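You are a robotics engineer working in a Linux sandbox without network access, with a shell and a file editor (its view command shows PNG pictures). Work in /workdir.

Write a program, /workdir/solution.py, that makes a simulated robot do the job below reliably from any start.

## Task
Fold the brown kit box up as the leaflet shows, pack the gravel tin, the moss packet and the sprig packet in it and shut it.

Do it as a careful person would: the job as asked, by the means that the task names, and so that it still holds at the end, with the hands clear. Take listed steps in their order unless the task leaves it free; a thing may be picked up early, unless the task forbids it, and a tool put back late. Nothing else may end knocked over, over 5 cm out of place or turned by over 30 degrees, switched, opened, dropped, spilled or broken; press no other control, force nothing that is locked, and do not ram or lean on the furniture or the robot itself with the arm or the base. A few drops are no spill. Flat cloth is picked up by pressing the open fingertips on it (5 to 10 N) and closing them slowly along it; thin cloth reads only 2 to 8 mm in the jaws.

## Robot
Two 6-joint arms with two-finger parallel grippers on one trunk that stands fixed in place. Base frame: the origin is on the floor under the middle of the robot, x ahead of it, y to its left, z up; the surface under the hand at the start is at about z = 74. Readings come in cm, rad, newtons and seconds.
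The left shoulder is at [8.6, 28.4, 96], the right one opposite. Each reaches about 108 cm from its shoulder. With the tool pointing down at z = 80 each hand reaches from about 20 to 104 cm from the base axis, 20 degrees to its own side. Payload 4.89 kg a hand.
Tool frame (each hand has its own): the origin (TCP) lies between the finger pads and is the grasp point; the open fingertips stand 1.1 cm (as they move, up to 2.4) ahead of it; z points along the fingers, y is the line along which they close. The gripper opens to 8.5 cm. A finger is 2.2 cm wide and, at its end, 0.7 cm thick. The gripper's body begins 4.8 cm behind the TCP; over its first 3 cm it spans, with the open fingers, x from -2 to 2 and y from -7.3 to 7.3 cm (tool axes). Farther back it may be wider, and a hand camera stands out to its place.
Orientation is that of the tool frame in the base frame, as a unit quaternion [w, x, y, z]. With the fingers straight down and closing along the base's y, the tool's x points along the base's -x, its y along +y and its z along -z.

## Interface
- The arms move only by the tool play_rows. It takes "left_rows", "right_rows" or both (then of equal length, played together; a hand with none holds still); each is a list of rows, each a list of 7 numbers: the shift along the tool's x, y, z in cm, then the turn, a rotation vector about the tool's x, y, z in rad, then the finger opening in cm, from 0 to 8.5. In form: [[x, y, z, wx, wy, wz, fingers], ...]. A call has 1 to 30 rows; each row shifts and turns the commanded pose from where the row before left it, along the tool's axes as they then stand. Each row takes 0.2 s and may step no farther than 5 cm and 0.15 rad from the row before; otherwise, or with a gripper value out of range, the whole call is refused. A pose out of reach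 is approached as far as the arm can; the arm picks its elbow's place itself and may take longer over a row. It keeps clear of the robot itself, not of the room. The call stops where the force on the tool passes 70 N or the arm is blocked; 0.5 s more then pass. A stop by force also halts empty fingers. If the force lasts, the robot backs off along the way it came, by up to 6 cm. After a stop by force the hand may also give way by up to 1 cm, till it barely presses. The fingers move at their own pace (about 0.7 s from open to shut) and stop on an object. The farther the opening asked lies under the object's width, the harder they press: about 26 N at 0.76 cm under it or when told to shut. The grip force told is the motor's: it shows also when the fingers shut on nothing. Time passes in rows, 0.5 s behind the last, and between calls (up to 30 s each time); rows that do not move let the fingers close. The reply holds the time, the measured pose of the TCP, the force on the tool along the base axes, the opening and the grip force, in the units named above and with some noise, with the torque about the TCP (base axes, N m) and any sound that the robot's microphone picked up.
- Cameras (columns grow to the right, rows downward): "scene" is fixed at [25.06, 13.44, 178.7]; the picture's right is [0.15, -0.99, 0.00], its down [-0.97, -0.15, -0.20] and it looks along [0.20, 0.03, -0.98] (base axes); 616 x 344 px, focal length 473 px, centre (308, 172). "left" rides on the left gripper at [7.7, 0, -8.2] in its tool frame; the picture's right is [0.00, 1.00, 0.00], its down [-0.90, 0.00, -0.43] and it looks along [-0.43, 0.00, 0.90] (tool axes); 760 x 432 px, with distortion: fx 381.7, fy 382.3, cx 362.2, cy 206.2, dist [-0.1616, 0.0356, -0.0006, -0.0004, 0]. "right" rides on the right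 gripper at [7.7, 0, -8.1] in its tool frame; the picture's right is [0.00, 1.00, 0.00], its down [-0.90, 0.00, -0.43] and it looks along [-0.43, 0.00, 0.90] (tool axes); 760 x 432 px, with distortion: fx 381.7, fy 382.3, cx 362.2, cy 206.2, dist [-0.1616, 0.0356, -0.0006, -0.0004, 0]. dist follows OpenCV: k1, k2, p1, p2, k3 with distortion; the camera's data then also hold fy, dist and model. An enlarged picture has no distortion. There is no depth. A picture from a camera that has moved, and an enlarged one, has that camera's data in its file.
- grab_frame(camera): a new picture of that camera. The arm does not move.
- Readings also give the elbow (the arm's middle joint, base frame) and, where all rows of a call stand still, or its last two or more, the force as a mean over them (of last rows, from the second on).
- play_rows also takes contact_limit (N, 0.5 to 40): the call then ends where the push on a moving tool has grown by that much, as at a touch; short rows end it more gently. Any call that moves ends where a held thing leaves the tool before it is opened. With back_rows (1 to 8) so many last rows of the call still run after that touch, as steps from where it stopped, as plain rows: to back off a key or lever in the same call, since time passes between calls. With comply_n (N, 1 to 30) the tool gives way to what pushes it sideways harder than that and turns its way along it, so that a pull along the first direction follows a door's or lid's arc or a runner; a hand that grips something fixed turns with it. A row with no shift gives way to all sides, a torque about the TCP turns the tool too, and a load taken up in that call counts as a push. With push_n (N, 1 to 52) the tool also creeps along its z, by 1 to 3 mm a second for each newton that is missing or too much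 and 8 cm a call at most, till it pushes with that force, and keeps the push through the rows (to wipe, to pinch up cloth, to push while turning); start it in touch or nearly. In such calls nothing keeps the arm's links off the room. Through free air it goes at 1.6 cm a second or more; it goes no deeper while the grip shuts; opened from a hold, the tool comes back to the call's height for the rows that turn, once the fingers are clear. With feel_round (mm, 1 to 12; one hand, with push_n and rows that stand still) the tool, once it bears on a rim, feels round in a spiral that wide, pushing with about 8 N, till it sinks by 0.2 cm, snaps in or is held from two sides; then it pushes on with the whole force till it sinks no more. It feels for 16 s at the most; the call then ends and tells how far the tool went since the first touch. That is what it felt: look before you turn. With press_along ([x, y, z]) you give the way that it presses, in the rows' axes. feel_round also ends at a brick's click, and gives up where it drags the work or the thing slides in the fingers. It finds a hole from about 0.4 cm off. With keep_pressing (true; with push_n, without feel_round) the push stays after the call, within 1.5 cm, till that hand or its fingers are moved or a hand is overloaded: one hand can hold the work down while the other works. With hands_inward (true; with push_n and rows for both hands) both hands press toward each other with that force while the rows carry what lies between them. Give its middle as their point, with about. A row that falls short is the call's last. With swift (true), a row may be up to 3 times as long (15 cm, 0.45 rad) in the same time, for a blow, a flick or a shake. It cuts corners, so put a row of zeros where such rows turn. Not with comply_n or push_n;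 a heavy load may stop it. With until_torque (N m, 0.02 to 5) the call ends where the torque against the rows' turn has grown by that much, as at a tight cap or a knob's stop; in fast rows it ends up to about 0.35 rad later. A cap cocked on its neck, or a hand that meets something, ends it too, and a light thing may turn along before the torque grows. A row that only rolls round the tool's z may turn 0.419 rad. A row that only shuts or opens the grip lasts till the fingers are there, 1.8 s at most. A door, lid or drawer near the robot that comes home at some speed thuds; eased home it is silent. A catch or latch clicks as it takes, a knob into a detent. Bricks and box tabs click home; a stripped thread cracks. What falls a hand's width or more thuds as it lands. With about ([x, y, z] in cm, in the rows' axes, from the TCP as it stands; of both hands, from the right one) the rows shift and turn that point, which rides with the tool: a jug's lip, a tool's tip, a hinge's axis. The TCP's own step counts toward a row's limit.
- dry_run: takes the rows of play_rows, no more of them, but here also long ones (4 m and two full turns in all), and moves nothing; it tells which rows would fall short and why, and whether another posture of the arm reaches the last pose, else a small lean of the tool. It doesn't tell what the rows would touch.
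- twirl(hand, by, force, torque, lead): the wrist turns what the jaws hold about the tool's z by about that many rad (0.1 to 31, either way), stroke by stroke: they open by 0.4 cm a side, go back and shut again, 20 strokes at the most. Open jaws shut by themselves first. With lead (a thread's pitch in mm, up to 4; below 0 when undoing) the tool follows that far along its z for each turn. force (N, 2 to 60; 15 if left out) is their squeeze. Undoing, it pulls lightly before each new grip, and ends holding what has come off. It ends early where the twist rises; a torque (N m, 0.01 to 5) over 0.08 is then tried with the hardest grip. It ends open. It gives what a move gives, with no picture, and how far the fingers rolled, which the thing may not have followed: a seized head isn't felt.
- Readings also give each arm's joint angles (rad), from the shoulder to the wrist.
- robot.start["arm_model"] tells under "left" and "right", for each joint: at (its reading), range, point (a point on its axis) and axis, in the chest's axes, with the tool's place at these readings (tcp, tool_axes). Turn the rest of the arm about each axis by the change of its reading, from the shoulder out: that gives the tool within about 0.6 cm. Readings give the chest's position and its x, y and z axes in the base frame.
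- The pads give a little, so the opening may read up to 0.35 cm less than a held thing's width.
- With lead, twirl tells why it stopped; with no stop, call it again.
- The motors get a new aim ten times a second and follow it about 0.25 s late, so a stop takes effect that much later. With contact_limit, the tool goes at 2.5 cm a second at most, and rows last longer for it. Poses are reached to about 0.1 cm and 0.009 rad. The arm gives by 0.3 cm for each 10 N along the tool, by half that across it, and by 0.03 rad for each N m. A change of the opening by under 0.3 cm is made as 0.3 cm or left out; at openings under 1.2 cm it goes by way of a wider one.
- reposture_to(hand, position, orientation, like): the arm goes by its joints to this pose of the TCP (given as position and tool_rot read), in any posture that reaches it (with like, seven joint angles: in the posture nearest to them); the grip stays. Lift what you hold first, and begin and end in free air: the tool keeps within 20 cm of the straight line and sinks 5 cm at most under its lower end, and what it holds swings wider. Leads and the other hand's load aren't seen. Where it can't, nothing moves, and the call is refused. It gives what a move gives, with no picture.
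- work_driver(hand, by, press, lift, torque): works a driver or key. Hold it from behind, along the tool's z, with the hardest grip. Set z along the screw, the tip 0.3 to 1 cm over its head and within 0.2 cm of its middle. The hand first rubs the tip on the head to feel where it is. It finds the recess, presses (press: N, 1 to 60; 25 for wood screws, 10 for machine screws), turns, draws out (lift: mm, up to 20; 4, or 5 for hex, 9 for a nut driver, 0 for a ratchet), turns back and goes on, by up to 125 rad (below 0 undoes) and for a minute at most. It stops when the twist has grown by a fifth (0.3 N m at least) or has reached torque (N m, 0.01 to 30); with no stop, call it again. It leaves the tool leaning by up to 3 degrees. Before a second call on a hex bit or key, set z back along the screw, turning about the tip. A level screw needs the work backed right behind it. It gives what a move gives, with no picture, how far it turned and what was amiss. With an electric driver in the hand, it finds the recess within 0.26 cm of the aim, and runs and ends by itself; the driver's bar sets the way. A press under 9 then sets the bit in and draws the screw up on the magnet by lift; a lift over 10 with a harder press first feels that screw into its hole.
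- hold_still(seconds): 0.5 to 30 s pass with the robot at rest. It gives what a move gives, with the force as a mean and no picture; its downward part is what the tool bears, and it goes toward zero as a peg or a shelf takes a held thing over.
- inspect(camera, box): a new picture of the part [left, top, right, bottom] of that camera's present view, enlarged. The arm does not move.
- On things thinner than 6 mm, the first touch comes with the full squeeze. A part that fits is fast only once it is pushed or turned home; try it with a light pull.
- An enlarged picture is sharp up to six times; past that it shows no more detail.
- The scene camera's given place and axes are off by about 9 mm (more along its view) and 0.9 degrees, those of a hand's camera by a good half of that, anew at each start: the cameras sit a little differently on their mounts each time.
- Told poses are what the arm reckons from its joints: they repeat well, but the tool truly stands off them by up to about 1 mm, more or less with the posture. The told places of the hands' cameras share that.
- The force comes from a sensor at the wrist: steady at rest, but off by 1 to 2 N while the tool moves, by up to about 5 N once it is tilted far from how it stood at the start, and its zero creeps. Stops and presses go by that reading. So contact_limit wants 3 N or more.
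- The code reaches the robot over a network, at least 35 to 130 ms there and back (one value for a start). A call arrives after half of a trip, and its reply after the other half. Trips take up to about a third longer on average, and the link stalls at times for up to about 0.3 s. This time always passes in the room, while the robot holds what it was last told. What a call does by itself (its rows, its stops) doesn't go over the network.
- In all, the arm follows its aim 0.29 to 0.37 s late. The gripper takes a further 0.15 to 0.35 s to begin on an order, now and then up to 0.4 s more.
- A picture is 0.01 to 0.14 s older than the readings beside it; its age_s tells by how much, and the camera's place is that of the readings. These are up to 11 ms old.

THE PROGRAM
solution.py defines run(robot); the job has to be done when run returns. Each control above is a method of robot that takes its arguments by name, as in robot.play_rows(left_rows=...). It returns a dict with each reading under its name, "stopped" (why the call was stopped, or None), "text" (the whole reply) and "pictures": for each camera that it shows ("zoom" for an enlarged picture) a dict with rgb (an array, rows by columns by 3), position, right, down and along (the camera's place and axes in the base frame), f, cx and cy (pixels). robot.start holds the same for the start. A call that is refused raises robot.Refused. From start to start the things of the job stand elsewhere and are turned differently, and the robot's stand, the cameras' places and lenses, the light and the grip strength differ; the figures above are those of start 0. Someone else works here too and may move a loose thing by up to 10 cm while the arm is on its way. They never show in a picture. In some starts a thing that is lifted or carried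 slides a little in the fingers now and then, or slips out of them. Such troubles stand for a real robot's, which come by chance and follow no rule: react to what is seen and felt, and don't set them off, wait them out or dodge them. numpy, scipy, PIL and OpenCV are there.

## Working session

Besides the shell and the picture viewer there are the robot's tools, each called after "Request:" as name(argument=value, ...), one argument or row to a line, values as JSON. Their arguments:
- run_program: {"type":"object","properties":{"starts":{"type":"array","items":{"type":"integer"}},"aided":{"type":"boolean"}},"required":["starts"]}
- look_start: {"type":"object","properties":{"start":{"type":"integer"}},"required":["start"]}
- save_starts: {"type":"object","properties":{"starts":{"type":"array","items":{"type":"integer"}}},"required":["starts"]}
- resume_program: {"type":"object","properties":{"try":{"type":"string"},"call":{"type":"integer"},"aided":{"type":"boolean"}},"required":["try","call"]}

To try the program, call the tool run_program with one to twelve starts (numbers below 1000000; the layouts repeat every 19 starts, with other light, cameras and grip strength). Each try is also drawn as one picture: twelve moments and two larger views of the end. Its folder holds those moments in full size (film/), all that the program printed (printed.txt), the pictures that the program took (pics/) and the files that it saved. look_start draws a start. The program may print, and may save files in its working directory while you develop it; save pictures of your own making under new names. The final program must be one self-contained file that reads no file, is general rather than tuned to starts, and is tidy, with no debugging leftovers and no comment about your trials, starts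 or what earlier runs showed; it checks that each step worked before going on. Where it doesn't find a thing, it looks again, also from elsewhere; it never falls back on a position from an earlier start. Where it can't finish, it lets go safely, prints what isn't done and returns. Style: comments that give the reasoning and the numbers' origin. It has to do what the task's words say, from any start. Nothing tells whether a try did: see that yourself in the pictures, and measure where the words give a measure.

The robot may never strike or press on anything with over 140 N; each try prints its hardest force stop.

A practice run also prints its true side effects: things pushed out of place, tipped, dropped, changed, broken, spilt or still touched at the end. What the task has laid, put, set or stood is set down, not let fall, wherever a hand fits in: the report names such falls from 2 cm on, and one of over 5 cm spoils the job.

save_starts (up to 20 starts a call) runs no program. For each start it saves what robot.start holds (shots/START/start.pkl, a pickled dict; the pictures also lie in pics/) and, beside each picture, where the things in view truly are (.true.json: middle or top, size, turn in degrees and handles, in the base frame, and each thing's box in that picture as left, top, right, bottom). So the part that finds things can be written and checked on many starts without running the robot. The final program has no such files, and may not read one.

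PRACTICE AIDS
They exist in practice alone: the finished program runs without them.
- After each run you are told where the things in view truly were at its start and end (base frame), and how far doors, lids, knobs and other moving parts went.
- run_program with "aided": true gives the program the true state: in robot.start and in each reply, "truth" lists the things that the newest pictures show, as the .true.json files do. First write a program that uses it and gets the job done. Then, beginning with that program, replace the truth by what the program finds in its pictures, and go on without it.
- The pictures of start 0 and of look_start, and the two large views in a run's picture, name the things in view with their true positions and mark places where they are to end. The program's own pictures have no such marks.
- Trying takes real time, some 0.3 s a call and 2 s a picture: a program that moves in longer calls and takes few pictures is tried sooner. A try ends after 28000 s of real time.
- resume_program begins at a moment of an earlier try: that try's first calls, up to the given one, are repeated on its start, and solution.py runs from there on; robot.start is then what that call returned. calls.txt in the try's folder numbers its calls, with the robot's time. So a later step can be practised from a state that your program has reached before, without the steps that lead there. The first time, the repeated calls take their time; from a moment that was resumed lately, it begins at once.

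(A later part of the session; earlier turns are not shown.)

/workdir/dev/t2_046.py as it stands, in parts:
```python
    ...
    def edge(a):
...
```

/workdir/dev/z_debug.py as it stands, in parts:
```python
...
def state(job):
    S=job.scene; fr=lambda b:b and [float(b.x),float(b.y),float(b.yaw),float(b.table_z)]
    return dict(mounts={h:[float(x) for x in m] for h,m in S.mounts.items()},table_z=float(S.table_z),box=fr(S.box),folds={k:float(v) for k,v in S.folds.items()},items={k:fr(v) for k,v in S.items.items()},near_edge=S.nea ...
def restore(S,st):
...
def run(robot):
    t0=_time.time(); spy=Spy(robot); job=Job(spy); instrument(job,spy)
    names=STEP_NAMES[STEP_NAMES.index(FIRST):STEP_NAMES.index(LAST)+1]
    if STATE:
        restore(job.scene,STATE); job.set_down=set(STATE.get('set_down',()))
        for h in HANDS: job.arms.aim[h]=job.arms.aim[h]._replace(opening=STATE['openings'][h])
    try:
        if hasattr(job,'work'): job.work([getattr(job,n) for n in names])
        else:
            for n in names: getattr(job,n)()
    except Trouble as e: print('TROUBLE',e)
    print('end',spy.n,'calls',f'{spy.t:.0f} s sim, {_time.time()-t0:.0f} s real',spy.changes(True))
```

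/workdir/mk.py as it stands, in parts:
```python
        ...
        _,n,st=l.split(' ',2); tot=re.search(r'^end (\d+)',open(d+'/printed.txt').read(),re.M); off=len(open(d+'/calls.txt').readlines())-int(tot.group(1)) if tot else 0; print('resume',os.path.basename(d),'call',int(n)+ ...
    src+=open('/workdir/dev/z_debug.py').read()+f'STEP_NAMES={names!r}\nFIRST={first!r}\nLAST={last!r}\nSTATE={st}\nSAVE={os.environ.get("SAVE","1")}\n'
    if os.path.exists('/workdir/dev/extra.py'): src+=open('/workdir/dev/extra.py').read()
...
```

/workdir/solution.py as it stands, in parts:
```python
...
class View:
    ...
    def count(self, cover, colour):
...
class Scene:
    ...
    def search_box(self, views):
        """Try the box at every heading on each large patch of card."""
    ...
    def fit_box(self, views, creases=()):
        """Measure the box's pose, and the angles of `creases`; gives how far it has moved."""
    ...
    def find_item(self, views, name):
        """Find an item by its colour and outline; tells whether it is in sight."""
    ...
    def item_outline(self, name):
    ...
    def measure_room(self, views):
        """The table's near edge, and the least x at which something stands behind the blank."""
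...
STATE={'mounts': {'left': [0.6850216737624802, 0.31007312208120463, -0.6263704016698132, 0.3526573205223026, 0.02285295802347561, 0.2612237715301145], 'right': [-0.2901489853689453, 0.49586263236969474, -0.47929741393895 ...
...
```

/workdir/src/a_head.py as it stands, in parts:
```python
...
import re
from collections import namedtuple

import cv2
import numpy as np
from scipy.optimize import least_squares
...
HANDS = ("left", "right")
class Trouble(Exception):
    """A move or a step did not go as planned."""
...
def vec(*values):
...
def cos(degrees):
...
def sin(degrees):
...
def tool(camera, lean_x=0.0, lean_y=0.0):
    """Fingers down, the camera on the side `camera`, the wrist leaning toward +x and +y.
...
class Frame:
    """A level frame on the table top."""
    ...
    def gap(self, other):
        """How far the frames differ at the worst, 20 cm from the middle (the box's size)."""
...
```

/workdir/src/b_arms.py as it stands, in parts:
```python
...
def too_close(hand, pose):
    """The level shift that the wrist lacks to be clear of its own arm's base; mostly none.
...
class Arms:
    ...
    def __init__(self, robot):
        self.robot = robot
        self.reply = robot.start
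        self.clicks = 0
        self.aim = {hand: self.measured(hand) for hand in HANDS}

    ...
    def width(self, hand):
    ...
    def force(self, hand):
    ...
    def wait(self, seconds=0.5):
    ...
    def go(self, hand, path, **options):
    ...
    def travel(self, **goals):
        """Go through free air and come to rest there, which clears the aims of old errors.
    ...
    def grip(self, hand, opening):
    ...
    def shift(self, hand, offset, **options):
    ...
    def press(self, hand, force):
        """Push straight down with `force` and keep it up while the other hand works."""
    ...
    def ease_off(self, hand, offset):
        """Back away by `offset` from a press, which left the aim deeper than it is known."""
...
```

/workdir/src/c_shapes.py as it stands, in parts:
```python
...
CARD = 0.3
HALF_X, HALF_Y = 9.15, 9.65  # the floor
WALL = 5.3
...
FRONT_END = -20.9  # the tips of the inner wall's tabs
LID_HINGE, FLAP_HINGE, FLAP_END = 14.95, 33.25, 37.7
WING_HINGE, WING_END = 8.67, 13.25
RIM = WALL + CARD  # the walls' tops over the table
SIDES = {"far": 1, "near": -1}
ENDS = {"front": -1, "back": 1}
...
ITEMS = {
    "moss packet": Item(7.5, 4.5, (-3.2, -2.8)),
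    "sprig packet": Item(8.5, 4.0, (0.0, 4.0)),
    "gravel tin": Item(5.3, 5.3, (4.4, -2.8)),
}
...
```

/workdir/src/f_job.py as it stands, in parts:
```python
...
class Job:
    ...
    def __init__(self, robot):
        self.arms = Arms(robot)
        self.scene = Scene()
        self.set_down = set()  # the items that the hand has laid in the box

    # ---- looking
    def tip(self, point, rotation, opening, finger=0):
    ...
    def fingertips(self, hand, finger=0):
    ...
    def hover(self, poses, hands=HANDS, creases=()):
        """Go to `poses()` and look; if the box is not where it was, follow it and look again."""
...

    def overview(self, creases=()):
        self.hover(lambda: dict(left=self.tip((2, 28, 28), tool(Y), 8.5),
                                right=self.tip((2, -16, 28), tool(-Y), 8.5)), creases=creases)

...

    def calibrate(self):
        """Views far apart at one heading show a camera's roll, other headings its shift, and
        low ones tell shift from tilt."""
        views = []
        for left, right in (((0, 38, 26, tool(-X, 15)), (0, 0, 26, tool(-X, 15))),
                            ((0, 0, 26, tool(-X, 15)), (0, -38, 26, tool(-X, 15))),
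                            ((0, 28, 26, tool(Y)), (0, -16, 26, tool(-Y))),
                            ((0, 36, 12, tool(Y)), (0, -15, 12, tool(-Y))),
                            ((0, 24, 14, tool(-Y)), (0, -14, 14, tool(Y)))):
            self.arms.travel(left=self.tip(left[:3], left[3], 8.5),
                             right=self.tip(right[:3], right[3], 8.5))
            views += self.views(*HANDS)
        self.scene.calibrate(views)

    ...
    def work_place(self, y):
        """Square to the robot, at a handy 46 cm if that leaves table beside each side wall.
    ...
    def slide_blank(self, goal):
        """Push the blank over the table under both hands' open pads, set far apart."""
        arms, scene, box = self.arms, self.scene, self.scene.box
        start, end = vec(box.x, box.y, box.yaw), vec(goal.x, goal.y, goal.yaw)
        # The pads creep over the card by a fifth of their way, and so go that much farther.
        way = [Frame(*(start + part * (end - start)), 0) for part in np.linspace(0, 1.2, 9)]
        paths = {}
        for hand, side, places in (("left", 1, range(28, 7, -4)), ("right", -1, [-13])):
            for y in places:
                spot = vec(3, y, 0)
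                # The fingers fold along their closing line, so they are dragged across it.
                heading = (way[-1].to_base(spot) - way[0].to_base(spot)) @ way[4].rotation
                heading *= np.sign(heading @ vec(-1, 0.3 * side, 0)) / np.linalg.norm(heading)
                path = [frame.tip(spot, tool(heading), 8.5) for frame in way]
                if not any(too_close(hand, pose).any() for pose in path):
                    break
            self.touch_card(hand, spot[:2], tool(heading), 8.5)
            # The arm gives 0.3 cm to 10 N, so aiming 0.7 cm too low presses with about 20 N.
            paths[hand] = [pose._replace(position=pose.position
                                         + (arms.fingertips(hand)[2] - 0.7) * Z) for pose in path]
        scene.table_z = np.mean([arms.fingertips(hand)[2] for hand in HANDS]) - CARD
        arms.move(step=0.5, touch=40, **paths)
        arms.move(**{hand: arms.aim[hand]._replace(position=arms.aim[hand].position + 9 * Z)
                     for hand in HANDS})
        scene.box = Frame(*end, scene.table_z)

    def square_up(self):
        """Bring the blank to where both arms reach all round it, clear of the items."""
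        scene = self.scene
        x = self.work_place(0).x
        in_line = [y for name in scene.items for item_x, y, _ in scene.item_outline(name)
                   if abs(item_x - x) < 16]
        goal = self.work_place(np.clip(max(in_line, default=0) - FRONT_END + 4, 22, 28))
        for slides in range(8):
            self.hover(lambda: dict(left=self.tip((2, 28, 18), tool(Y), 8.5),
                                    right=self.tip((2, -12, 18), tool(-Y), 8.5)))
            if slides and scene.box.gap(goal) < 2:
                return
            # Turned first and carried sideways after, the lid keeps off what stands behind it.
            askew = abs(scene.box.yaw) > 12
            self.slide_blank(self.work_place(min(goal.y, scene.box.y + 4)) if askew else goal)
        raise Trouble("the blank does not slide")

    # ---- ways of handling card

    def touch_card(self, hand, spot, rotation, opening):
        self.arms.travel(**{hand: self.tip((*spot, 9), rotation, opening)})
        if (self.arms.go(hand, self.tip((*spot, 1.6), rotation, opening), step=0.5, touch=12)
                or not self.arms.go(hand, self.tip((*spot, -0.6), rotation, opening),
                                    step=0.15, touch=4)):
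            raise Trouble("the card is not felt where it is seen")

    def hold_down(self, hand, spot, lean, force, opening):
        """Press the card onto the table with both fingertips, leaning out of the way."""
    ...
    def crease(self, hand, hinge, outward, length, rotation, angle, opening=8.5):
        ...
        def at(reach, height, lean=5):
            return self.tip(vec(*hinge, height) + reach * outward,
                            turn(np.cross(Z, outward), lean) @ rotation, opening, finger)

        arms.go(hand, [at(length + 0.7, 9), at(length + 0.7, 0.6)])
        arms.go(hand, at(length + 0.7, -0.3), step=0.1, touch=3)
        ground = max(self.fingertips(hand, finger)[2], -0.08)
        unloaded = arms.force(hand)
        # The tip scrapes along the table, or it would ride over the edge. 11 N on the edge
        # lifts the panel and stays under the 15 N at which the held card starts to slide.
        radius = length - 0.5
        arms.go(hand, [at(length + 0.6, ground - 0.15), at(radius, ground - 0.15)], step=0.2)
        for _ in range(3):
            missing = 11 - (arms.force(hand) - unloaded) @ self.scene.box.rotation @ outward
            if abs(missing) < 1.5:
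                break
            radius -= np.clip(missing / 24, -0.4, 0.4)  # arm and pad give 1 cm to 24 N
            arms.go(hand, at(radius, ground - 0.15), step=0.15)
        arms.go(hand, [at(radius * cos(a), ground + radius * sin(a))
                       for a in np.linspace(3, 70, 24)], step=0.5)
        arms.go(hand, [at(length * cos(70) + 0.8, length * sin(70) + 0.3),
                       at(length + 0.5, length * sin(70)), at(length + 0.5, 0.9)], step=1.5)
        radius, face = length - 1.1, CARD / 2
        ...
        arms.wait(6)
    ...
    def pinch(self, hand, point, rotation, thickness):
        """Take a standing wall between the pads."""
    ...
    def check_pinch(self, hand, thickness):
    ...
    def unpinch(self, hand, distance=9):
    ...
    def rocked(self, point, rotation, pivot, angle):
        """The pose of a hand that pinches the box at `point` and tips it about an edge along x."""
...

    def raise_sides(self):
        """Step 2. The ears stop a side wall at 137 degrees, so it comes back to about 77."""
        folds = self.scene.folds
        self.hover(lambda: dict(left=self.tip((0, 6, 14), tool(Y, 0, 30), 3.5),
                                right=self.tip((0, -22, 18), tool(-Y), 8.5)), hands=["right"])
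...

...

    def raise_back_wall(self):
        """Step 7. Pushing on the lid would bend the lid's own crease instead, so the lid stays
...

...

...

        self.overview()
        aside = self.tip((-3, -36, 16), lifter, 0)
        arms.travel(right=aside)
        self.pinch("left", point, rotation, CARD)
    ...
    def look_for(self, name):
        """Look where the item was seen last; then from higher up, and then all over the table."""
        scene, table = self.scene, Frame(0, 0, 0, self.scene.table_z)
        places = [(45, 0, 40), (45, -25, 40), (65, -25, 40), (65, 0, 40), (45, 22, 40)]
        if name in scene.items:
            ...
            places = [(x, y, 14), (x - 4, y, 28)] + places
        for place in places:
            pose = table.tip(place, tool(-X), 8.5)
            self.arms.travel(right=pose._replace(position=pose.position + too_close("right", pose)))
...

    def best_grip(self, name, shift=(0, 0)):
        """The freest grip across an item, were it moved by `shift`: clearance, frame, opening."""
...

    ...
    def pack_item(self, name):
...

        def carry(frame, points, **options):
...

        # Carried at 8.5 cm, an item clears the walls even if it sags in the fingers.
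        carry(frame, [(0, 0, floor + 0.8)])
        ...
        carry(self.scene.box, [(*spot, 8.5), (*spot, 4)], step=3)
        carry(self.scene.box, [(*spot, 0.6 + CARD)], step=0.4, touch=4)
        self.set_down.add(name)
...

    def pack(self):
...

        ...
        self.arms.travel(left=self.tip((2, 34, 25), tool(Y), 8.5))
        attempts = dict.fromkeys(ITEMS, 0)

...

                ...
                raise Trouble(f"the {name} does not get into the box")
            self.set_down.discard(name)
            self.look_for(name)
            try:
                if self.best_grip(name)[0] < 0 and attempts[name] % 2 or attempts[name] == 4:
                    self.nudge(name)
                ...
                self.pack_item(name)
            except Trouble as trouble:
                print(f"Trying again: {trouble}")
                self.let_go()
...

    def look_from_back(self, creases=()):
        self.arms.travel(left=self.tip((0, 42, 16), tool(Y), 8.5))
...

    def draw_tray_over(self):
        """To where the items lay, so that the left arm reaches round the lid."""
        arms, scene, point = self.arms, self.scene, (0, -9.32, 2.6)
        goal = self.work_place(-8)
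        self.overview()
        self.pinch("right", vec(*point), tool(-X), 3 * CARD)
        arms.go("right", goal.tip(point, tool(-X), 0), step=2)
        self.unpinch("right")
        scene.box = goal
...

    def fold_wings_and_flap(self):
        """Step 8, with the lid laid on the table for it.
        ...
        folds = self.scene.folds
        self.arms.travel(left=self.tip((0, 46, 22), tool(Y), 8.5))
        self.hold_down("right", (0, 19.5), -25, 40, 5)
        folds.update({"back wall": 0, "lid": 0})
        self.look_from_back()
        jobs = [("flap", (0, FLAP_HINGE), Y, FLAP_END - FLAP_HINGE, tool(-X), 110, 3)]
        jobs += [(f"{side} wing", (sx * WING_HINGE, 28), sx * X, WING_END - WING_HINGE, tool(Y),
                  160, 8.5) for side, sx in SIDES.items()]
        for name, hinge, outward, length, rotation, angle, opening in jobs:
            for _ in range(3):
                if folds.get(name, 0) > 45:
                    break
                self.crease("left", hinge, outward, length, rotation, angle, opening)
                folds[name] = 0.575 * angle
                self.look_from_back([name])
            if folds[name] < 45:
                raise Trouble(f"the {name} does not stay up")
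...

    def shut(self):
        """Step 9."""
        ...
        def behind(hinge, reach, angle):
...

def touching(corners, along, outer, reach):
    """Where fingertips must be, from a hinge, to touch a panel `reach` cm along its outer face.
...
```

View /workdir/pics/leafz.png

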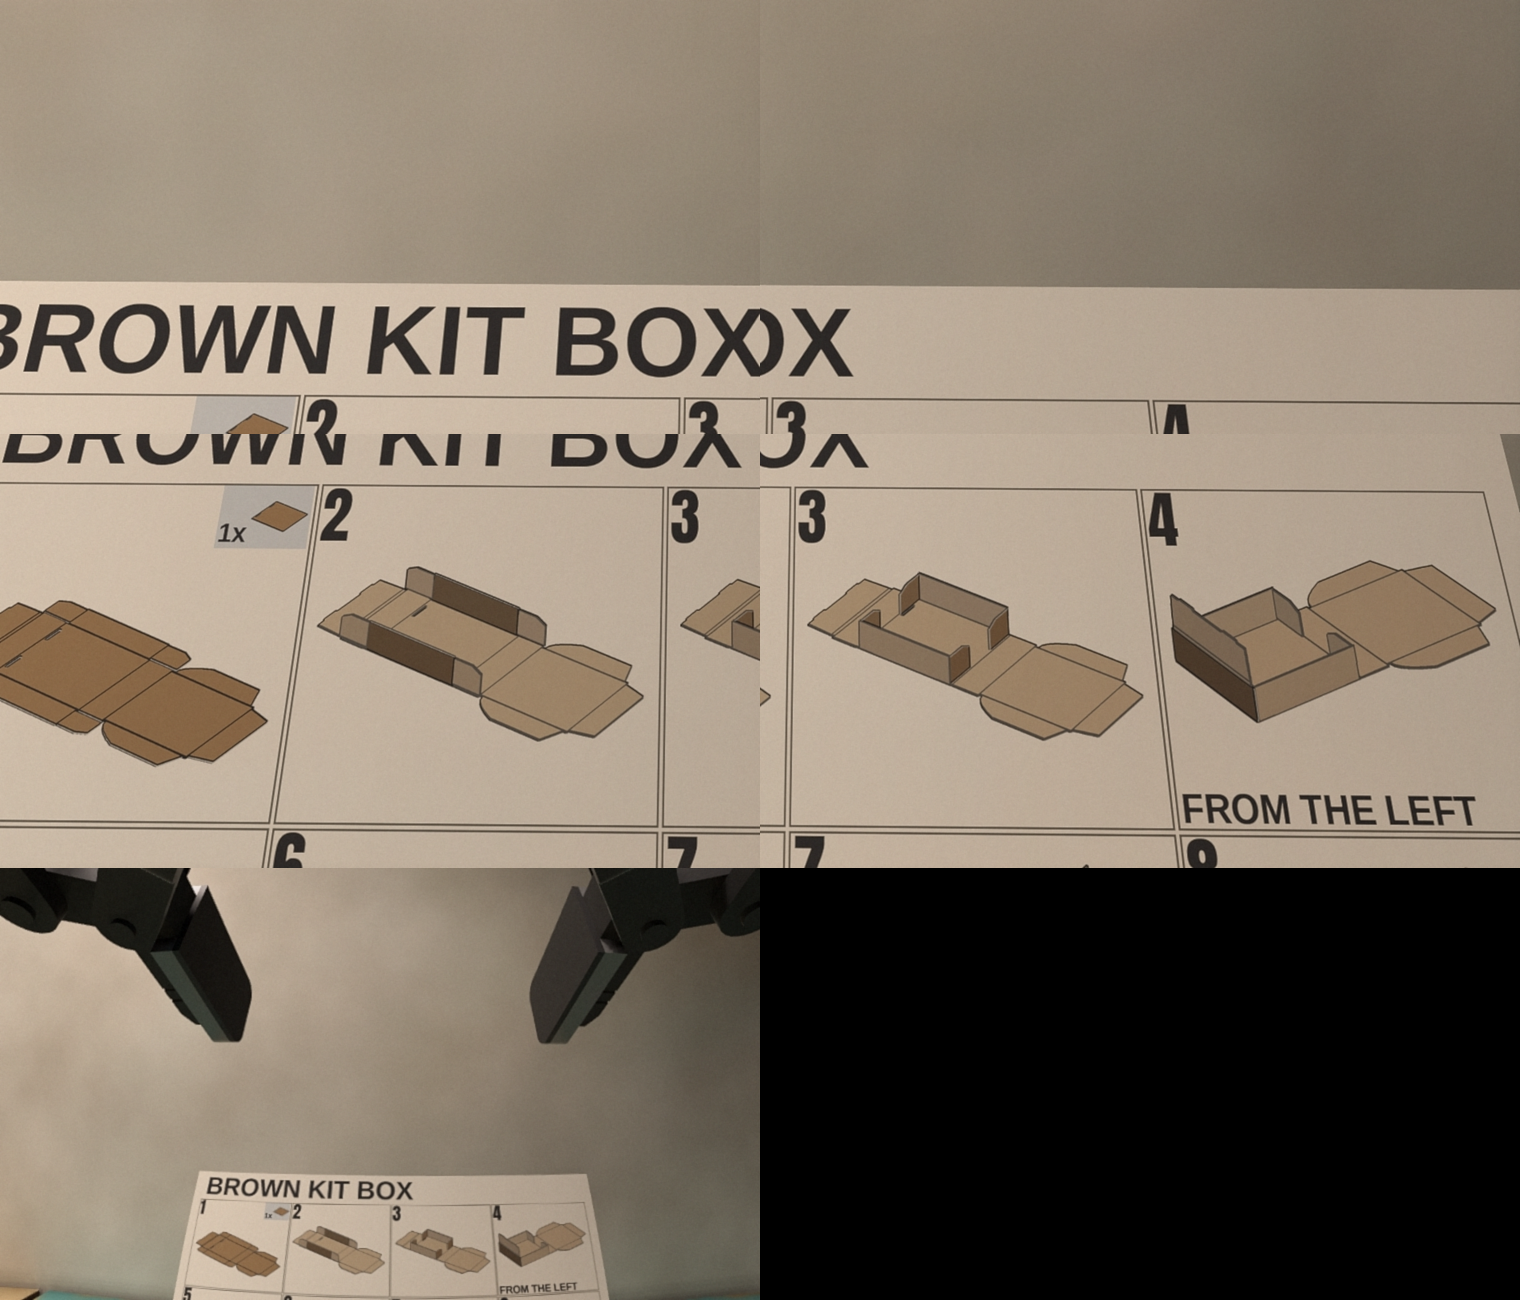

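View /workdir/pics/leaf.png

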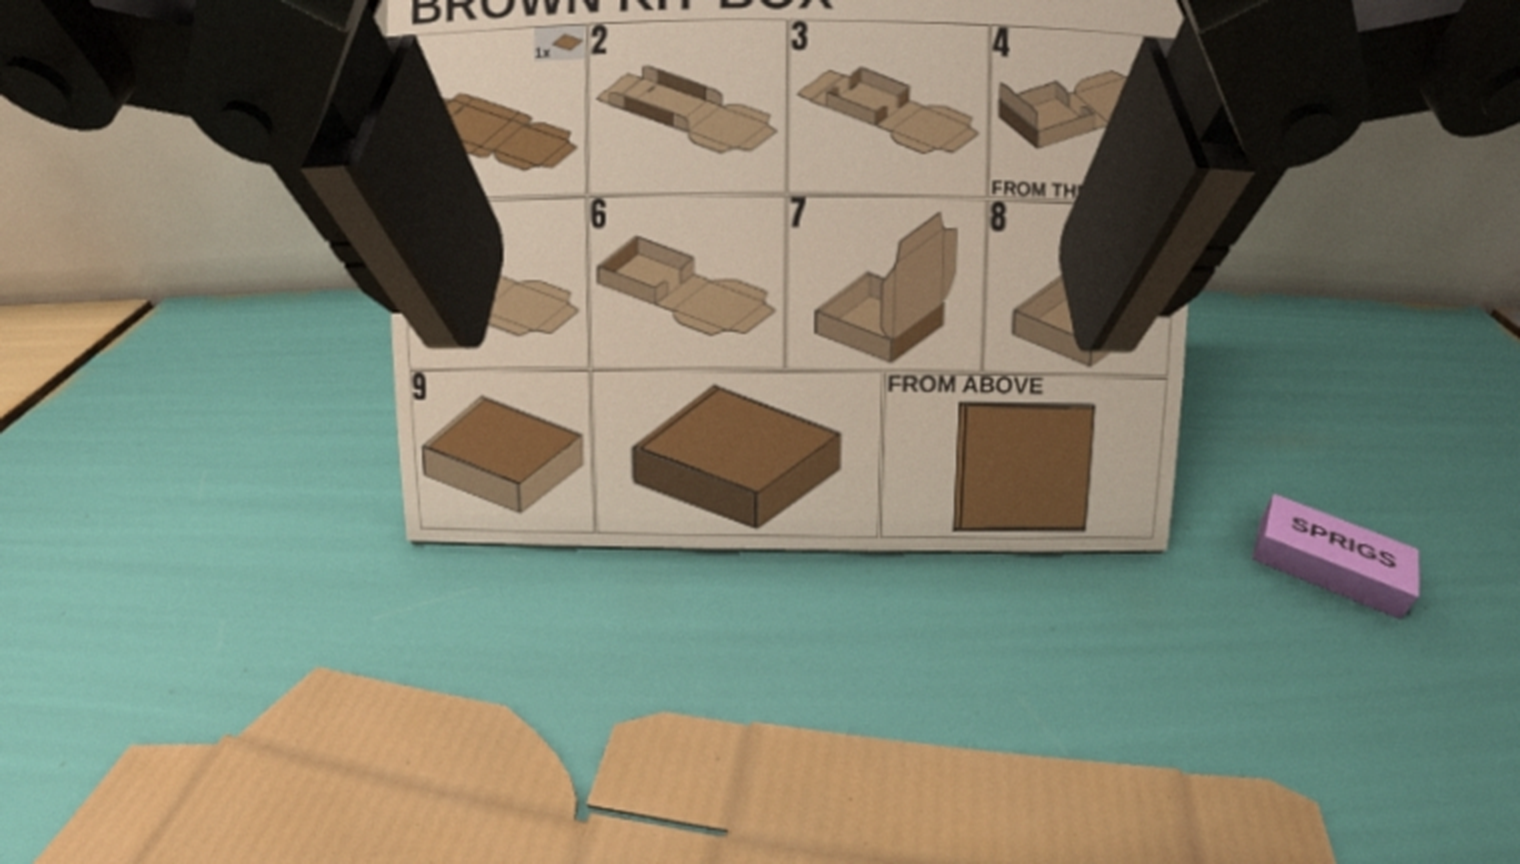

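```bash
cd /workdir; python3 - <<'E'
p='src/f_job.py'; s=open(p).read()
def sub(a,b,new,keep_b=True):
    global s
    i=s.index(a); j=s.index(b,i)
    s=s[:i]+new+s[j:]
def rep(a,b):
    global s
    assert s.count(a)==1,(s.count(a),a)
    s=s.replace(a,b)

rep('''        self.set_down = set()  # the items that the hand has laid in the box
''','''        self.place = None  # where the box is meant to stand for the steps at hand
        self.set_down = set()  # the items that the hand has laid in the box
''')

# ---- placing
rep('''(("left", 1, range(28, 7, -4)), ("right", -1, [-13])):
            for y in places:
                spot = vec(3, y, 0)''','''(("left", 1, range(28, 7, -4)), ("right", -1, [-15])):
            for y in places:
                spot = vec(3 if hand == "left" else 0, y, 0)''')
sub('    def square_up(self):','    # ---- ways of handling card','''    def drag_tray(self, goal):
        """Once the front wall is locked, it is a handle."""
        point = vec(0, WALL_MIDDLE, 2.6)
        self.pinch("right", point, tool(-X), 3 * CARD)
        self.arms.go("right", goal.tip(point, tool(-X), 0), step=2)
        self.unpinch("right")
        self.scene.box = goal

    def bring_to_place(self):
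        scene, goal = self.scene, self.place
        for _ in range(7):
            # Turned first and carried sideways after, the lid keeps off what stands behind it.
            askew = abs(scene.box.yaw) > 12
            move = self.drag_tray if scene.folds.get("front wall", 0) > 80 else self.slide_blank
            move(self.work_place(min(goal.y, scene.box.y + 4)) if askew else goal)
            self.overview(height=20)
            if scene.box.gap(goal) < 2:
                return
        raise Trouble("the box does not slide")

    def square_up(self):
        """Bring the blank to where both arms reach all round it, clear of the items."""
        scene = self.scene
        x = self.work_place(0).x
        in_line = [y for name in scene.items for item_x, y, _ in scene.item_outline(name)
                   if abs(item_x - x) < 16]
        self.place = self.work_place(np.clip(max(in_line, default=0) - FRONT_END + 4, 22, 28))
        self.overview(height=20)
        self.bring_to_place()

''')
sub('    def overview(self','    def calibrate(self):','''    def overview(self, creases=(), height=28):
        self.hover(lambda: dict(left=self.tip((2, 28, height), tool(Y), 8.5),
                                right=self.tip((2, -14, height), tool(-Y), 8.5)), creases=creases)

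    def scan_table(self):
        """Look over the whole table, first toward its near edge and then toward its back."""
        table, views = Frame(0, 0, 0, self.scene.table_z), []
        for y, lean in ((40, 14), (25, -3)):
            self.arms.travel(left=table.tip((38, y, 44), tool(-X, lean), 8.5),
                             right=table.tip((38, y - 52, 44), tool(-X, lean), 8.5))
            views += self.views(*HANDS)
        self.scene.search_box(views)
        return views

    def survey(self):
        views = self.scan_table()
        for name in ITEMS:
            self.scene.find_item(views, name)
        self.scene.measure_room(views)

''')

# ---- crease
sub('        # The tip scrapes along the table','        arms.go(hand, [at(length * cos(70) + 0.8','''        # The tip scrapes along the table, or it would ride over the edge. 12 N on the edge
        # lifts the panel and stays under the 18 N at which the held card starts to slide.
        radius = length - 0.5
        arms.go(hand, [at(length + 0.6, ground - 0.15), at(radius, ground - 0.15)], step=0.2)
        for _ in range(3):
            missing = 12 - (arms.force(hand) - unloaded) @ self.scene.box.rotation @ outward
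            if abs(missing) < 1.5:
                break
            radius -= np.clip(missing / 24, -0.4, 0.4)  # arm and pad give 1 cm to 24 N
            arms.go(hand, at(radius, ground - 0.15), step=0.15)
        # The arc tightens as the crease's resistance builds up, which it does over 25 degrees.
        arc = [(radius - np.interp(a, (0, 25), (0, 0.2)), a) for a in np.linspace(3, 70, 24)]
        arms.go(hand, [at(r * cos(a), ground + r * sin(a)) for r, a in arc], step=0.5)
''')

# ---- sides and ears
sub('    def raise_sides(self):','    def raise_back_wall(self):','''    def hold_floor(self):
        """Have the left hand hold the floor down, unless it does so already."""
        if self.fingertips("left")[2] > 1.5:
            self.hover(lambda: dict(left=self.tip((0, 6, 14), tool(Y, 0, 30), 3.5),
                                    right=self.tip((0, -22, 18), tool(-Y), 8.5)), hands=["right"])
            self.hold_down("left", (0, 4), 30, 50, 3.5)

    def fold_until(self, name, least, expected, fold, look):
        """Fold a panel and look at it, until it stays at `least` degrees or more."""
        for _ in range(3):
            if self.scene.folds.get(name, 0) < least:
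                fold()
                self.scene.folds[name] = expected
                look([name])
        if self.scene.folds[name] < least:
            raise Trouble(f"the {name} does not stay folded")

    def raise_sides(self):
        """Step 2. The ears stop a side wall at 137 degrees, so it comes back to about 77."""
        self.hold_floor()
        for side, sx in SIDES.items():
            fold = partial(self.crease, "right", (sx * HALF_X, -4), sx * X, WALL, tool(-Y), 137)
            self.fold_until(f"{side} side", 66, 75, fold, self.look_from_front)

    def fold_front_ears(self):
        """Step 3, in front. From 146 degrees an ear comes back to 80, clear of the front wall."""
        self.hold_floor()
        for side, sx in SIDES.items():
            fold = partial(self.fold_ear, "right", sx, -1, 0, 146)
            self.fold_until(f"{side} front ear", 70, 80, fold, self.look_from_front)
        self.arms.ease_off("left", 12 * Z)

    def fold_back_ears(self):
        """Step 3, at the back. These ears must stand square, or they keep the back wall open.

        At the near ear the left wrist leans away from its own arm.
        """
        self.hover(lambda: dict(left=self.tip((0, 30, 18), tool(Y), 8.5),
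                                right=self.tip((0, -4, 14), tool(-Y, 0, -30), 6)), hands=["left"])
        self.hold_down("right", (0, -2), -30, 30, 6)
        for side, sx in SIDES.items():
            fold = partial(self.fold_ear, "left", sx, 1, 0 if sx > 0 else 20, 160)
            self.fold_until(f"{side} back ear", 75, 88, fold, partial(self.look_from_back, y=30))
        self.arms.ease_off("right", 12 * Z)

    def bend_front_wall_over(self, grip_point, holder):
        """Get under the flat front end and lead it up and over, till the inner wall lies level."""
        arms, slanted = self.arms, tool(-X, 0, -30)

        def tipped(angles):
            return [self.rocked(grip_point, holder, vec(0, HALF_Y, 0), -a) for a in angles]

        def raising(angle):
            along, outer = vec(0, -cos(angle), sin(angle)), vec(0, -sin(angle), -cos(angle))
            return self.tip(vec(-1, -HALF_Y, CARD / 2) + 9.7 * along + CARD / 2 * outer
                            - 0.8 * slanted[:, 1], slanted, 0)

        def rolling(angle):
            rotation = tool(-X, 0, np.interp(angle, (0, 90), (-30, 0)))
            along, outer = vec(0, sin(angle), cos(angle)), vec(0, -cos(angle), sin(angle))
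            hinge = vec(-1, -HALF_Y + 0.67 * sin(angle / 2), 5.46 + 0.67 * cos(angle / 2))
            corners = vec(*[(0, half * v, -back) for v in (1, -1)
                            for half, back in ((0.7, 0), (1.25, 0.6))])
            return self.tip(hinge + touching(corners @ rotation.T, along, outer, 3.5), rotation, 0)

        # Tipping the tray back by 9 degrees lifts the front end 4.8 cm: room for a finger.
        arms.go("left", tipped((3, 6, 9)), step=0.5)
        arms.go("right", [self.tip((-1, y, z), slanted, 0)
                          for y, z in ((-24, 6), (-21.5, 1.6), (-20.3, 0.8))], step=1.5)
        arms.go("left", tipped((6, 3, 0)), step=0.3)
        arms.press("left", 15)
        arms.go("right", [raising(a) for a in range(15, 91, 5)]
                + [rolling(a) for a in range(5, 81, 5)], step=1)
        # The wall would spring out if let go, so the inner finger keeps it down while the hand
        # opens and the outer finger goes behind the front wall.
        arms.go("right", self.tip((-1, -5.6, 6), tool(-X), 0), step=0.4)
        for opening in (1.4, 2.8, 4.3):
            arms.go("right", self.tip((-1, -6, 6), tool(-X), opening, 1), step=0.3)

    def hook_front_wall(self):
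        """The same for a wall that has been rolled before and has sprung out again.

        The outer finger pushes the front wall up, and the inner one comes down on the inner wall.
        """
        arms, slanted = self.arms, tool(-X, 0, -45)
        arms.press("left", 15)
        up = [vec(-1, -HALF_Y - 4.5 * cos(a) - 0.2, 4.5 * sin(a)) for a in range(30, 91, 10)]
        arms.go("right", self.tip(up[0] - 7 * slanted[:, 2], slanted, 8.5, -1))
        arms.go("right", [self.tip(point, slanted, 8.5, -1) for point in up], step=1)
        for opening in (7, 5.5, 4.3):
            arms.go("right", self.tip(up[-1], slanted, opening, -1), step=0.5)
        arms.go("right", [self.tip(up[-1], tool(-X, 0, -22), 4.3, -1),
                          self.tip((-1, -6, 6), tool(-X), 4.3, 1)], step=0.5)

    def lock_front_wall(self):
        """Roll the level inner wall down between the right hand's fingers and seat its tabs."""
        arms, clicks = self.arms, self.arms.clicks

        def at(y, z, opening, finger=0):
            return self.tip((-1, y, z), tool(-X), opening, finger)

        # The near ear has been swept along and props the inner wall. Each time the wall is eased,
        # the ear springs half of the way back.
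        for height in (5, 6.2) * 4:
            arms.go("right", at(-6.05, height, 4.3, 1), step=0.4)
        arms.go("right", at(-6.05, 1.9, 4.3, 1), step=0.4)
        for opening, height in ((3, 1.5), (2, 1.6)):
            arms.go("right", at(-10, height, opening, -1), step=0.3)
        # The tabs drag on the floor unless the hand rises a little as it shuts.
        for height in (1.9, 2.2, 2.5, 2.8):
            arms.go("right", [at(-9.15, height, 0)] * 3, step=0.15)
            if arms.width("right") < 1.25:
                break
        self.check_pinch("right", 3 * CARD)
        # The pads, sliding down the pinched wall at about 33 N, draw the tabs into the slots.
        for _ in range(4):
            arms.grip("right", 1.6)
            arms.go("right", [at(WALL_MIDDLE, 3.4, 1.6)] + [at(WALL_MIDDLE, 3.4, 0)] * 4, step=0.5)
            arms.go("right", at(WALL_MIDDLE - 0.15, 0.4, 0), step=0.15)
            arms.go("right", at(WALL_MIDDLE, 1.5, 0))
            if arms.clicks >= clicks + 2:
                break
        arms.grip("right", 4)
        arms.go("right", at(WALL_MIDDLE, 8, 4))
        self.press_wall_top()
        if arms.clicks < clicks + 2:
            raise Trouble("the tabs have not clicked into their slots")

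    def press_wall_top(self):
        """Seat the inner wall fully: 30 N on its upper crease, long enough for that to set."""
        above, on, below = (self.tip((-1, -8.9, RIM + z), tool(-X), 0) for z in (4, 0.6, -1.5))
        self.arms.go("right", [above] * 4 + [on])
        self.arms.go("right", below, step=0.1, touch=38)
        self.arms.wait(4)
        self.arms.go("right", above)

    def roll_front_wall(self):
        """Steps 4 to 6: the front wall up, over the ears, and its tabs into the floor's slots.

        The far side is held upright all the while, or the front wall would slip between the two
        splayed sides.
        """
        arms, folds = self.arms, self.scene.folds
        holder, grip_point = tool(Y, 0, 30), vec(HALF_X, 2, 2.3)
        self.hover(lambda: dict(left=self.tip((9.9, 4, 12), holder, 4),
                                right=self.tip((0, -22, 18), tool(-Y), 8.5)), hands=["right"])
        arms.travel(right=self.tip((-1, -25, 12), tool(-X, 0, -30), 0))
        arms.go("left", self.tip((9.9, 2, 8), holder, 4))
        if arms.go("left", self.tip((9.9, 2, 2.3), holder, 4), step=0.5, touch=8):
            raise Trouble("a finger has landed on the far side")
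        arms.go("left", [self.tip(grip_point, holder, 2.5)] + [self.tip(grip_point, holder, 0)] * 4)
        self.check_pinch("left", CARD)
        if folds.get("wall top", 0) + folds.get("inner wall", 0) < 55:
            self.bend_front_wall_over(grip_point, holder)
        else:
            self.hook_front_wall()
        folds.update({"front wall": 50, "wall top": 45, "inner wall": 55})  # if it springs out
        self.lock_front_wall()
        self.unpinch("left")
        folds.update(dict.fromkeys(["far side", "near side", "far front ear", "near front ear",
                                    "front wall", "wall top", "inner wall"], 90))

''')

# ---- pack
sub('        for place in places:\n            pose = table.tip','    def best_grip','''        while places:
            x, y, height = places.pop(0)
            pose = table.tip((x, y, height), tool(-X), 8.5)
            self.arms.travel(right=pose._replace(position=pose.position + too_close("right", pose)))
            views = self.views("right")
            if name in [other for other in ITEMS if scene.find_item(views, other)]:
                found = scene.items[name]
                if height < 20 and np.hypot(found.x - x, found.y - y) < 3:
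                    return
                if (looks := looks + 1) < 4:
                    places.insert(0, (found.x, found.y, 14))
        raise Trouble(f"the {name} is nowhere to be seen")

''')
rep("scene, table = self.scene, Frame(0, 0, 0, self.scene.table_z)\n        places","scene, table, looks = self.scene, Frame(0, 0, 0, self.scene.table_z), 0\n        places")
sub('        # Carried at 8.5 cm','        carry(self.scene.box, [(*spot, 0.6','''        # It is carried low, just over the other items, and raised only to cross the wall.
        carry(frame, [(0, 0, floor + 0.8)])
        x, y, _ = self.fingertips("right")
        way = [(x, y, 4), (spot[0], -17, 4), (spot[0], -17, 8)] if y < -17 else [(x, y, 8)]
        carry(self.scene.box, way + [(*spot, 8), (*spot, 4)], step=3)
''')
rep('''        self.overview()
        self.arms.travel(left=self.tip((2, 34, 25), tool(Y), 8.5))
        attempts''','''        attempts''')
rep('''            self.set_down.discard(name)
            self.look_for(name)
''','''            self.set_down.discard(name)
            self.overview()
            self.look_for(name)
''')
sub('    def look_from_back','    def fold_wings_and_flap','''    def draw_tray_over(self):
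        """To where the items lay, so that the left arm reaches round the lid."""
        self.place = self.work_place(-8)
        self.overview()
        if self.scene.box.gap(self.place) > 2:
            self.bring_to_place()

''')
rep('''    def hold_floor(self):''','''    def look_from_back(self, creases=(), y=42):
        self.arms.travel(left=self.tip((0, y, 17), tool(Y), 8.5))
        self.scene.fit_box(self.views("left"), creases)

    def hold_floor(self):''')
sub('''        folds = self.scene.folds
        self.arms.travel(left=self.tip((0, 46, 22)''','    def shut(self):','''        self.arms.travel(left=self.tip((0, 46, 22), tool(Y), 8.5))
        self.hold_down("right", (0, 19.5), -25, 50, 5)
        self.scene.folds.update({"back wall": 0, "lid": 0})
        self.look_from_back()
        fold = partial(self.crease, "left", (0, FLAP_HINGE), Y, FLAP_END - FLAP_HINGE, tool(-X),
                       110, opening=3)
        self.fold_until("flap", 45, 62, fold, self.look_from_back)
        self.scene.folds["flap"] = 62  # from behind, its outline is the same at 115 degrees
        for side, sx in SIDES.items():
            fold = partial(self.crease, "left", (sx * WING_HINGE, 28), sx * X,
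                           WING_END - WING_HINGE, tool(Y), 160)
            self.fold_until(f"{side} wing", 75, 92, fold, self.look_from_back)
        self.arms.ease_off("right", 12 * Z)

''')

# ---- shut
sub('    def shut(self):','def touching(','''    def behind(self, hinge, reach, angle):
        """The left hand's shut fingers on the outside of a panel that stands at `angle`."""
        pusher = tool(Y, 0, 45)
        along, outer = vec(0, cos(angle), sin(angle)), vec(0, sin(angle), -cos(angle))
        corners = np.outer((1.1, -1.1), pusher[:, 0])
        return self.tip(hinge + touching(corners, along, outer, reach), pusher, 0)

    def stand_lid_up(self):
        """Tip the tray forward to get a finger under the lid's end, and lead the lid up."""
        arms, pusher, point = self.arms, tool(Y, 0, 45), vec(0, WALL_MIDDLE, 2.4)

        def tipped(angles):
            return [self.rocked(point, tool(-X), vec(0, -HALF_Y - CARD / 2, 0), a) for a in angles]

        def under_end(angles):
            return [self.tip(BACK_CREASE + 23.75 * vec(0, cos(a), sin(a)) + pusher @ (1.1, 0, 2.5),
                             pusher, 0) for a in angles]

        self.pinch("right", point, tool(-X), 3 * CARD)
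        arms.travel(left=self.tip((0, 40, 10), pusher, 0))
        arms.go("left", self.tip((0, 37, 2), pusher, 0))
        arms.go("right", tipped(range(2, 13, 2)), step=0.5)
        arms.go("left", under_end([9]), step=1)
        arms.move(left=under_end((10, 14, 18)), right=tipped((8, 4, 0)), step=1)
        arms.go("left", under_end(range(22, 47, 4))
                + [self.behind(BACK_CREASE, 21, a) for a in range(50, 96, 5)], step=2)
        arms.go("left", [self.behind(LID_CREASE, reach, 98) for reach in (14, 12, 10)], step=1.5)
        self.unpinch("right", 5)

    def lean_lid_over(self):
        """Bend the lid's own crease to 65 degrees, while the right hand holds the front wall."""
        arms, holder = self.arms, tool(-Y, 0, -40)
        arms.go("right", [self.tip((0, y, z), holder, 0) for y, z in ((-11, 8), (-8.5, 7))])
        if not arms.go("right", self.tip((0, -8.5, 5), holder, 0), step=0.15, touch=3):
            raise Trouble("the front wall is not felt where it is seen")
        arms.press("right", 10)
        arms.go("left", [self.behind(LID_CREASE, 10, a) for a in range(100, 141, 5)], step=1.5)
        arms.wait(3)
        arms.ease_off("right", 0.6 * Z)
        arms.go("right", self.tip((0, -22, 14), holder, 0))
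        arms.go("left", [self.behind(LID_CREASE, reach, a)
                         for a, reach in ((145, 9.3), (150, 8.6), (155, 8))], step=1.5)
        arms.wait(3)

    def tuck_flap(self):
        """The right hand straddles the lid's front corner, which it bends in and leads down."""
        arms, backstop = self.arms, tool(Y, 0, 30)

        def astride(gape, out, hinge_y):
            along, outer = vec(0, -cos(gape), sin(gape)), vec(0, sin(gape), cos(gape))
            reach = FLAP_HINGE - LID_HINGE + out - 7 * cos(22)
            return self.tip(vec(0, hinge_y, LID_CREASE[2]) + reach * along + CARD / 2 * outer,
                            tool(-X, 0, gape - 22), 7, 1)

        arms.go("right", [self.tip((0, -16, 22), tool(-X), 7), astride(40, 3, HALF_Y)])
        arms.go("right", [astride(gape, 3, HALF_Y) for gape in (35, 30, 24)], step=1.5)
        arms.go("left", [self.tip((0, 7, 14), tool(Y, 0, 45), 0)]
                + [self.tip(point, backstop, 8.5) for point in ((0, 16, 12), (0, 14, 1))])
        arms.go("left", self.tip((0, 11.15, 1), backstop, 8.5), step=1)
        arms.go("right", [astride(24, out, 10.35) for out in (1.5, 0.5, -0.5)]
                + [astride(gape, -0.5, 10.35) for gape in (20, 16, 13, 10)], step=0.5)
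        arms.go("right", [astride(gape, 2.5, 10.65) for gape in (10, 6, 3, 0, -1)], step=0.5)
        arms.wait(3)
        arms.shift("right", 10 * Z)
        arms.go("left", [self.tip((0, 15, 3), backstop, 8.5), self.tip((0, 30, 20), backstop, 8.5)])

    def lid_gape(self):
        self.overview(["back wall", "lid"])
        return 180 - self.scene.folds["back wall"] - self.scene.folds["lid"]

    def shut(self):
        """Step 9."""
        folds, gape = self.scene.folds, self.lid_gape()
        if gape > 140:
            self.stand_lid_up()
        elif gape > 12:
            self.arms.travel(left=self.tip((0, 32, 18), tool(Y, 0, 45), 0),
                             right=self.tip((0, -22, 14), tool(-Y, 0, -40), 0))
        if gape > 12:
            folds.update({"back wall": 75, "lid": 50})  # if it springs open
            self.lean_lid_over()
            self.tuck_flap()
            folds.update({"back wall": 88, "lid": 92, "flap": 88})
            gape = self.lid_gape()
        if gape < 12:
            self.press_wall_top()
            gape = self.lid_gape()
        if gape > 4 or folds["back wall"] < 80:
            raise Trouble("the lid stands open")

    # ---- carrying on after trouble

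    def let_go(self):
        """Set down what hangs in the fingers, open them and draw both hands back and up."""
        arms, hitches = self.arms, self.arms.hitches
        arms.wait(1)  # fingers that have lost their load take that long to shut
        for hand in ("right", "left"):
            height = arms.fingertips(hand)[2] - self.scene.table_z
            with suppress(*hitches):
                if arms.width(hand) > arms.aim[hand].opening + 1.5 and height > 1.5:
                    arms.shift(hand, (1 - height) * Z, step=0.4, touch=4)
            if height < 24:
                with suppress(*hitches):
                    arms.grip(hand, min(max(arms.width(hand) + 1.5, 3), 8.5))
                    arms.ease_off(hand, -8 * arms.aim[hand].rotation[:, 2])
                with suppress(*hitches):
                    arms.shift(hand, max(0, self.scene.table_z + 26 - arms.fingertips(hand)[2]) * Z)

    def find_box_again(self):
        """After trouble the box may have moved and its loose panels may stand otherwise."""
        folds = self.scene.folds
        loose = ["front wall", "wall top", "inner wall"] if folds.get("front wall", 0) < 80 else [
            "back wall", "lid"]
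        try:
            self.overview(loose)
        except Trouble:
            self.scan_table()
            self.overview(loose)
        if self.scene.box.gap(self.place) > 5:
            self.bring_to_place()

    def work(self, steps):
        """Each step has four attempts."""
        for index, step in enumerate(steps):
            for attempt in range(4):
                try:
                    if attempt and self.place is not None:
                        self.find_box_again()
                    step()
                    break
                except self.arms.hitches as trouble:
                    print(f"Trouble in {step.__name__}: {trouble}")
                    self.let_go()
            else:
                print("Not done:", ", ".join(left.__name__ for left in steps[index:]))
                return
        print("The box is folded, packed and shut.")


''')
rep("except Trouble as trouble:\n                print(f\"Trying again","except self.arms.hitches as trouble:\n                print(f\"Trying again")
s=s.replace("outer\n\n\n\n\ndef run","outer\n\n\ndef run")
open(p,'w').write(s)

p='src/a_head.py'; s=open(p).read()
rep("from collections import namedtuple\n","from collections import namedtuple\nfrom contextlib import suppress\nfrom functools import partial\n")
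open(p,'w').write(s)
p='src/b_arms.py'; s=open(p).read()
rep("        self.reply = robot.start\n","        self.hitches = (Trouble, robot.Refused)\n        self.reply = robot.start\n")
open(p,'w').write(s)
p='src/c_shapes.py'; s=open(p).read()
rep('SIDES = {','''WALL_MIDDLE = -9.32  # the rolled front wall is three layers thick
BACK_CREASE, LID_CREASE = vec(0, HALF_Y, CARD / 2), vec(0, HALF_Y, CARD / 2 + WALL)  # box shut
SIDES = {''')
open(p,'w').write(s)
p='dev/z_debug.py'; s=open(p).read()
rep("set_down=sorted(job.set_down),","set_down=sorted(job.set_down),place=fr(job.place),")
rep("job.set_down=set(STATE.get('set_down',()))","job.set_down=set(STATE.get('set_down',())); job.place=STATE.get('place') and Frame(*STATE['place']) or job.scene.box")
open(p,'w').write(s)
E
SAVE=0 ./mk.py dev - ; python3 -m pyflakes solution.py 2>/dev/null | head
```

```text
(no output)
```

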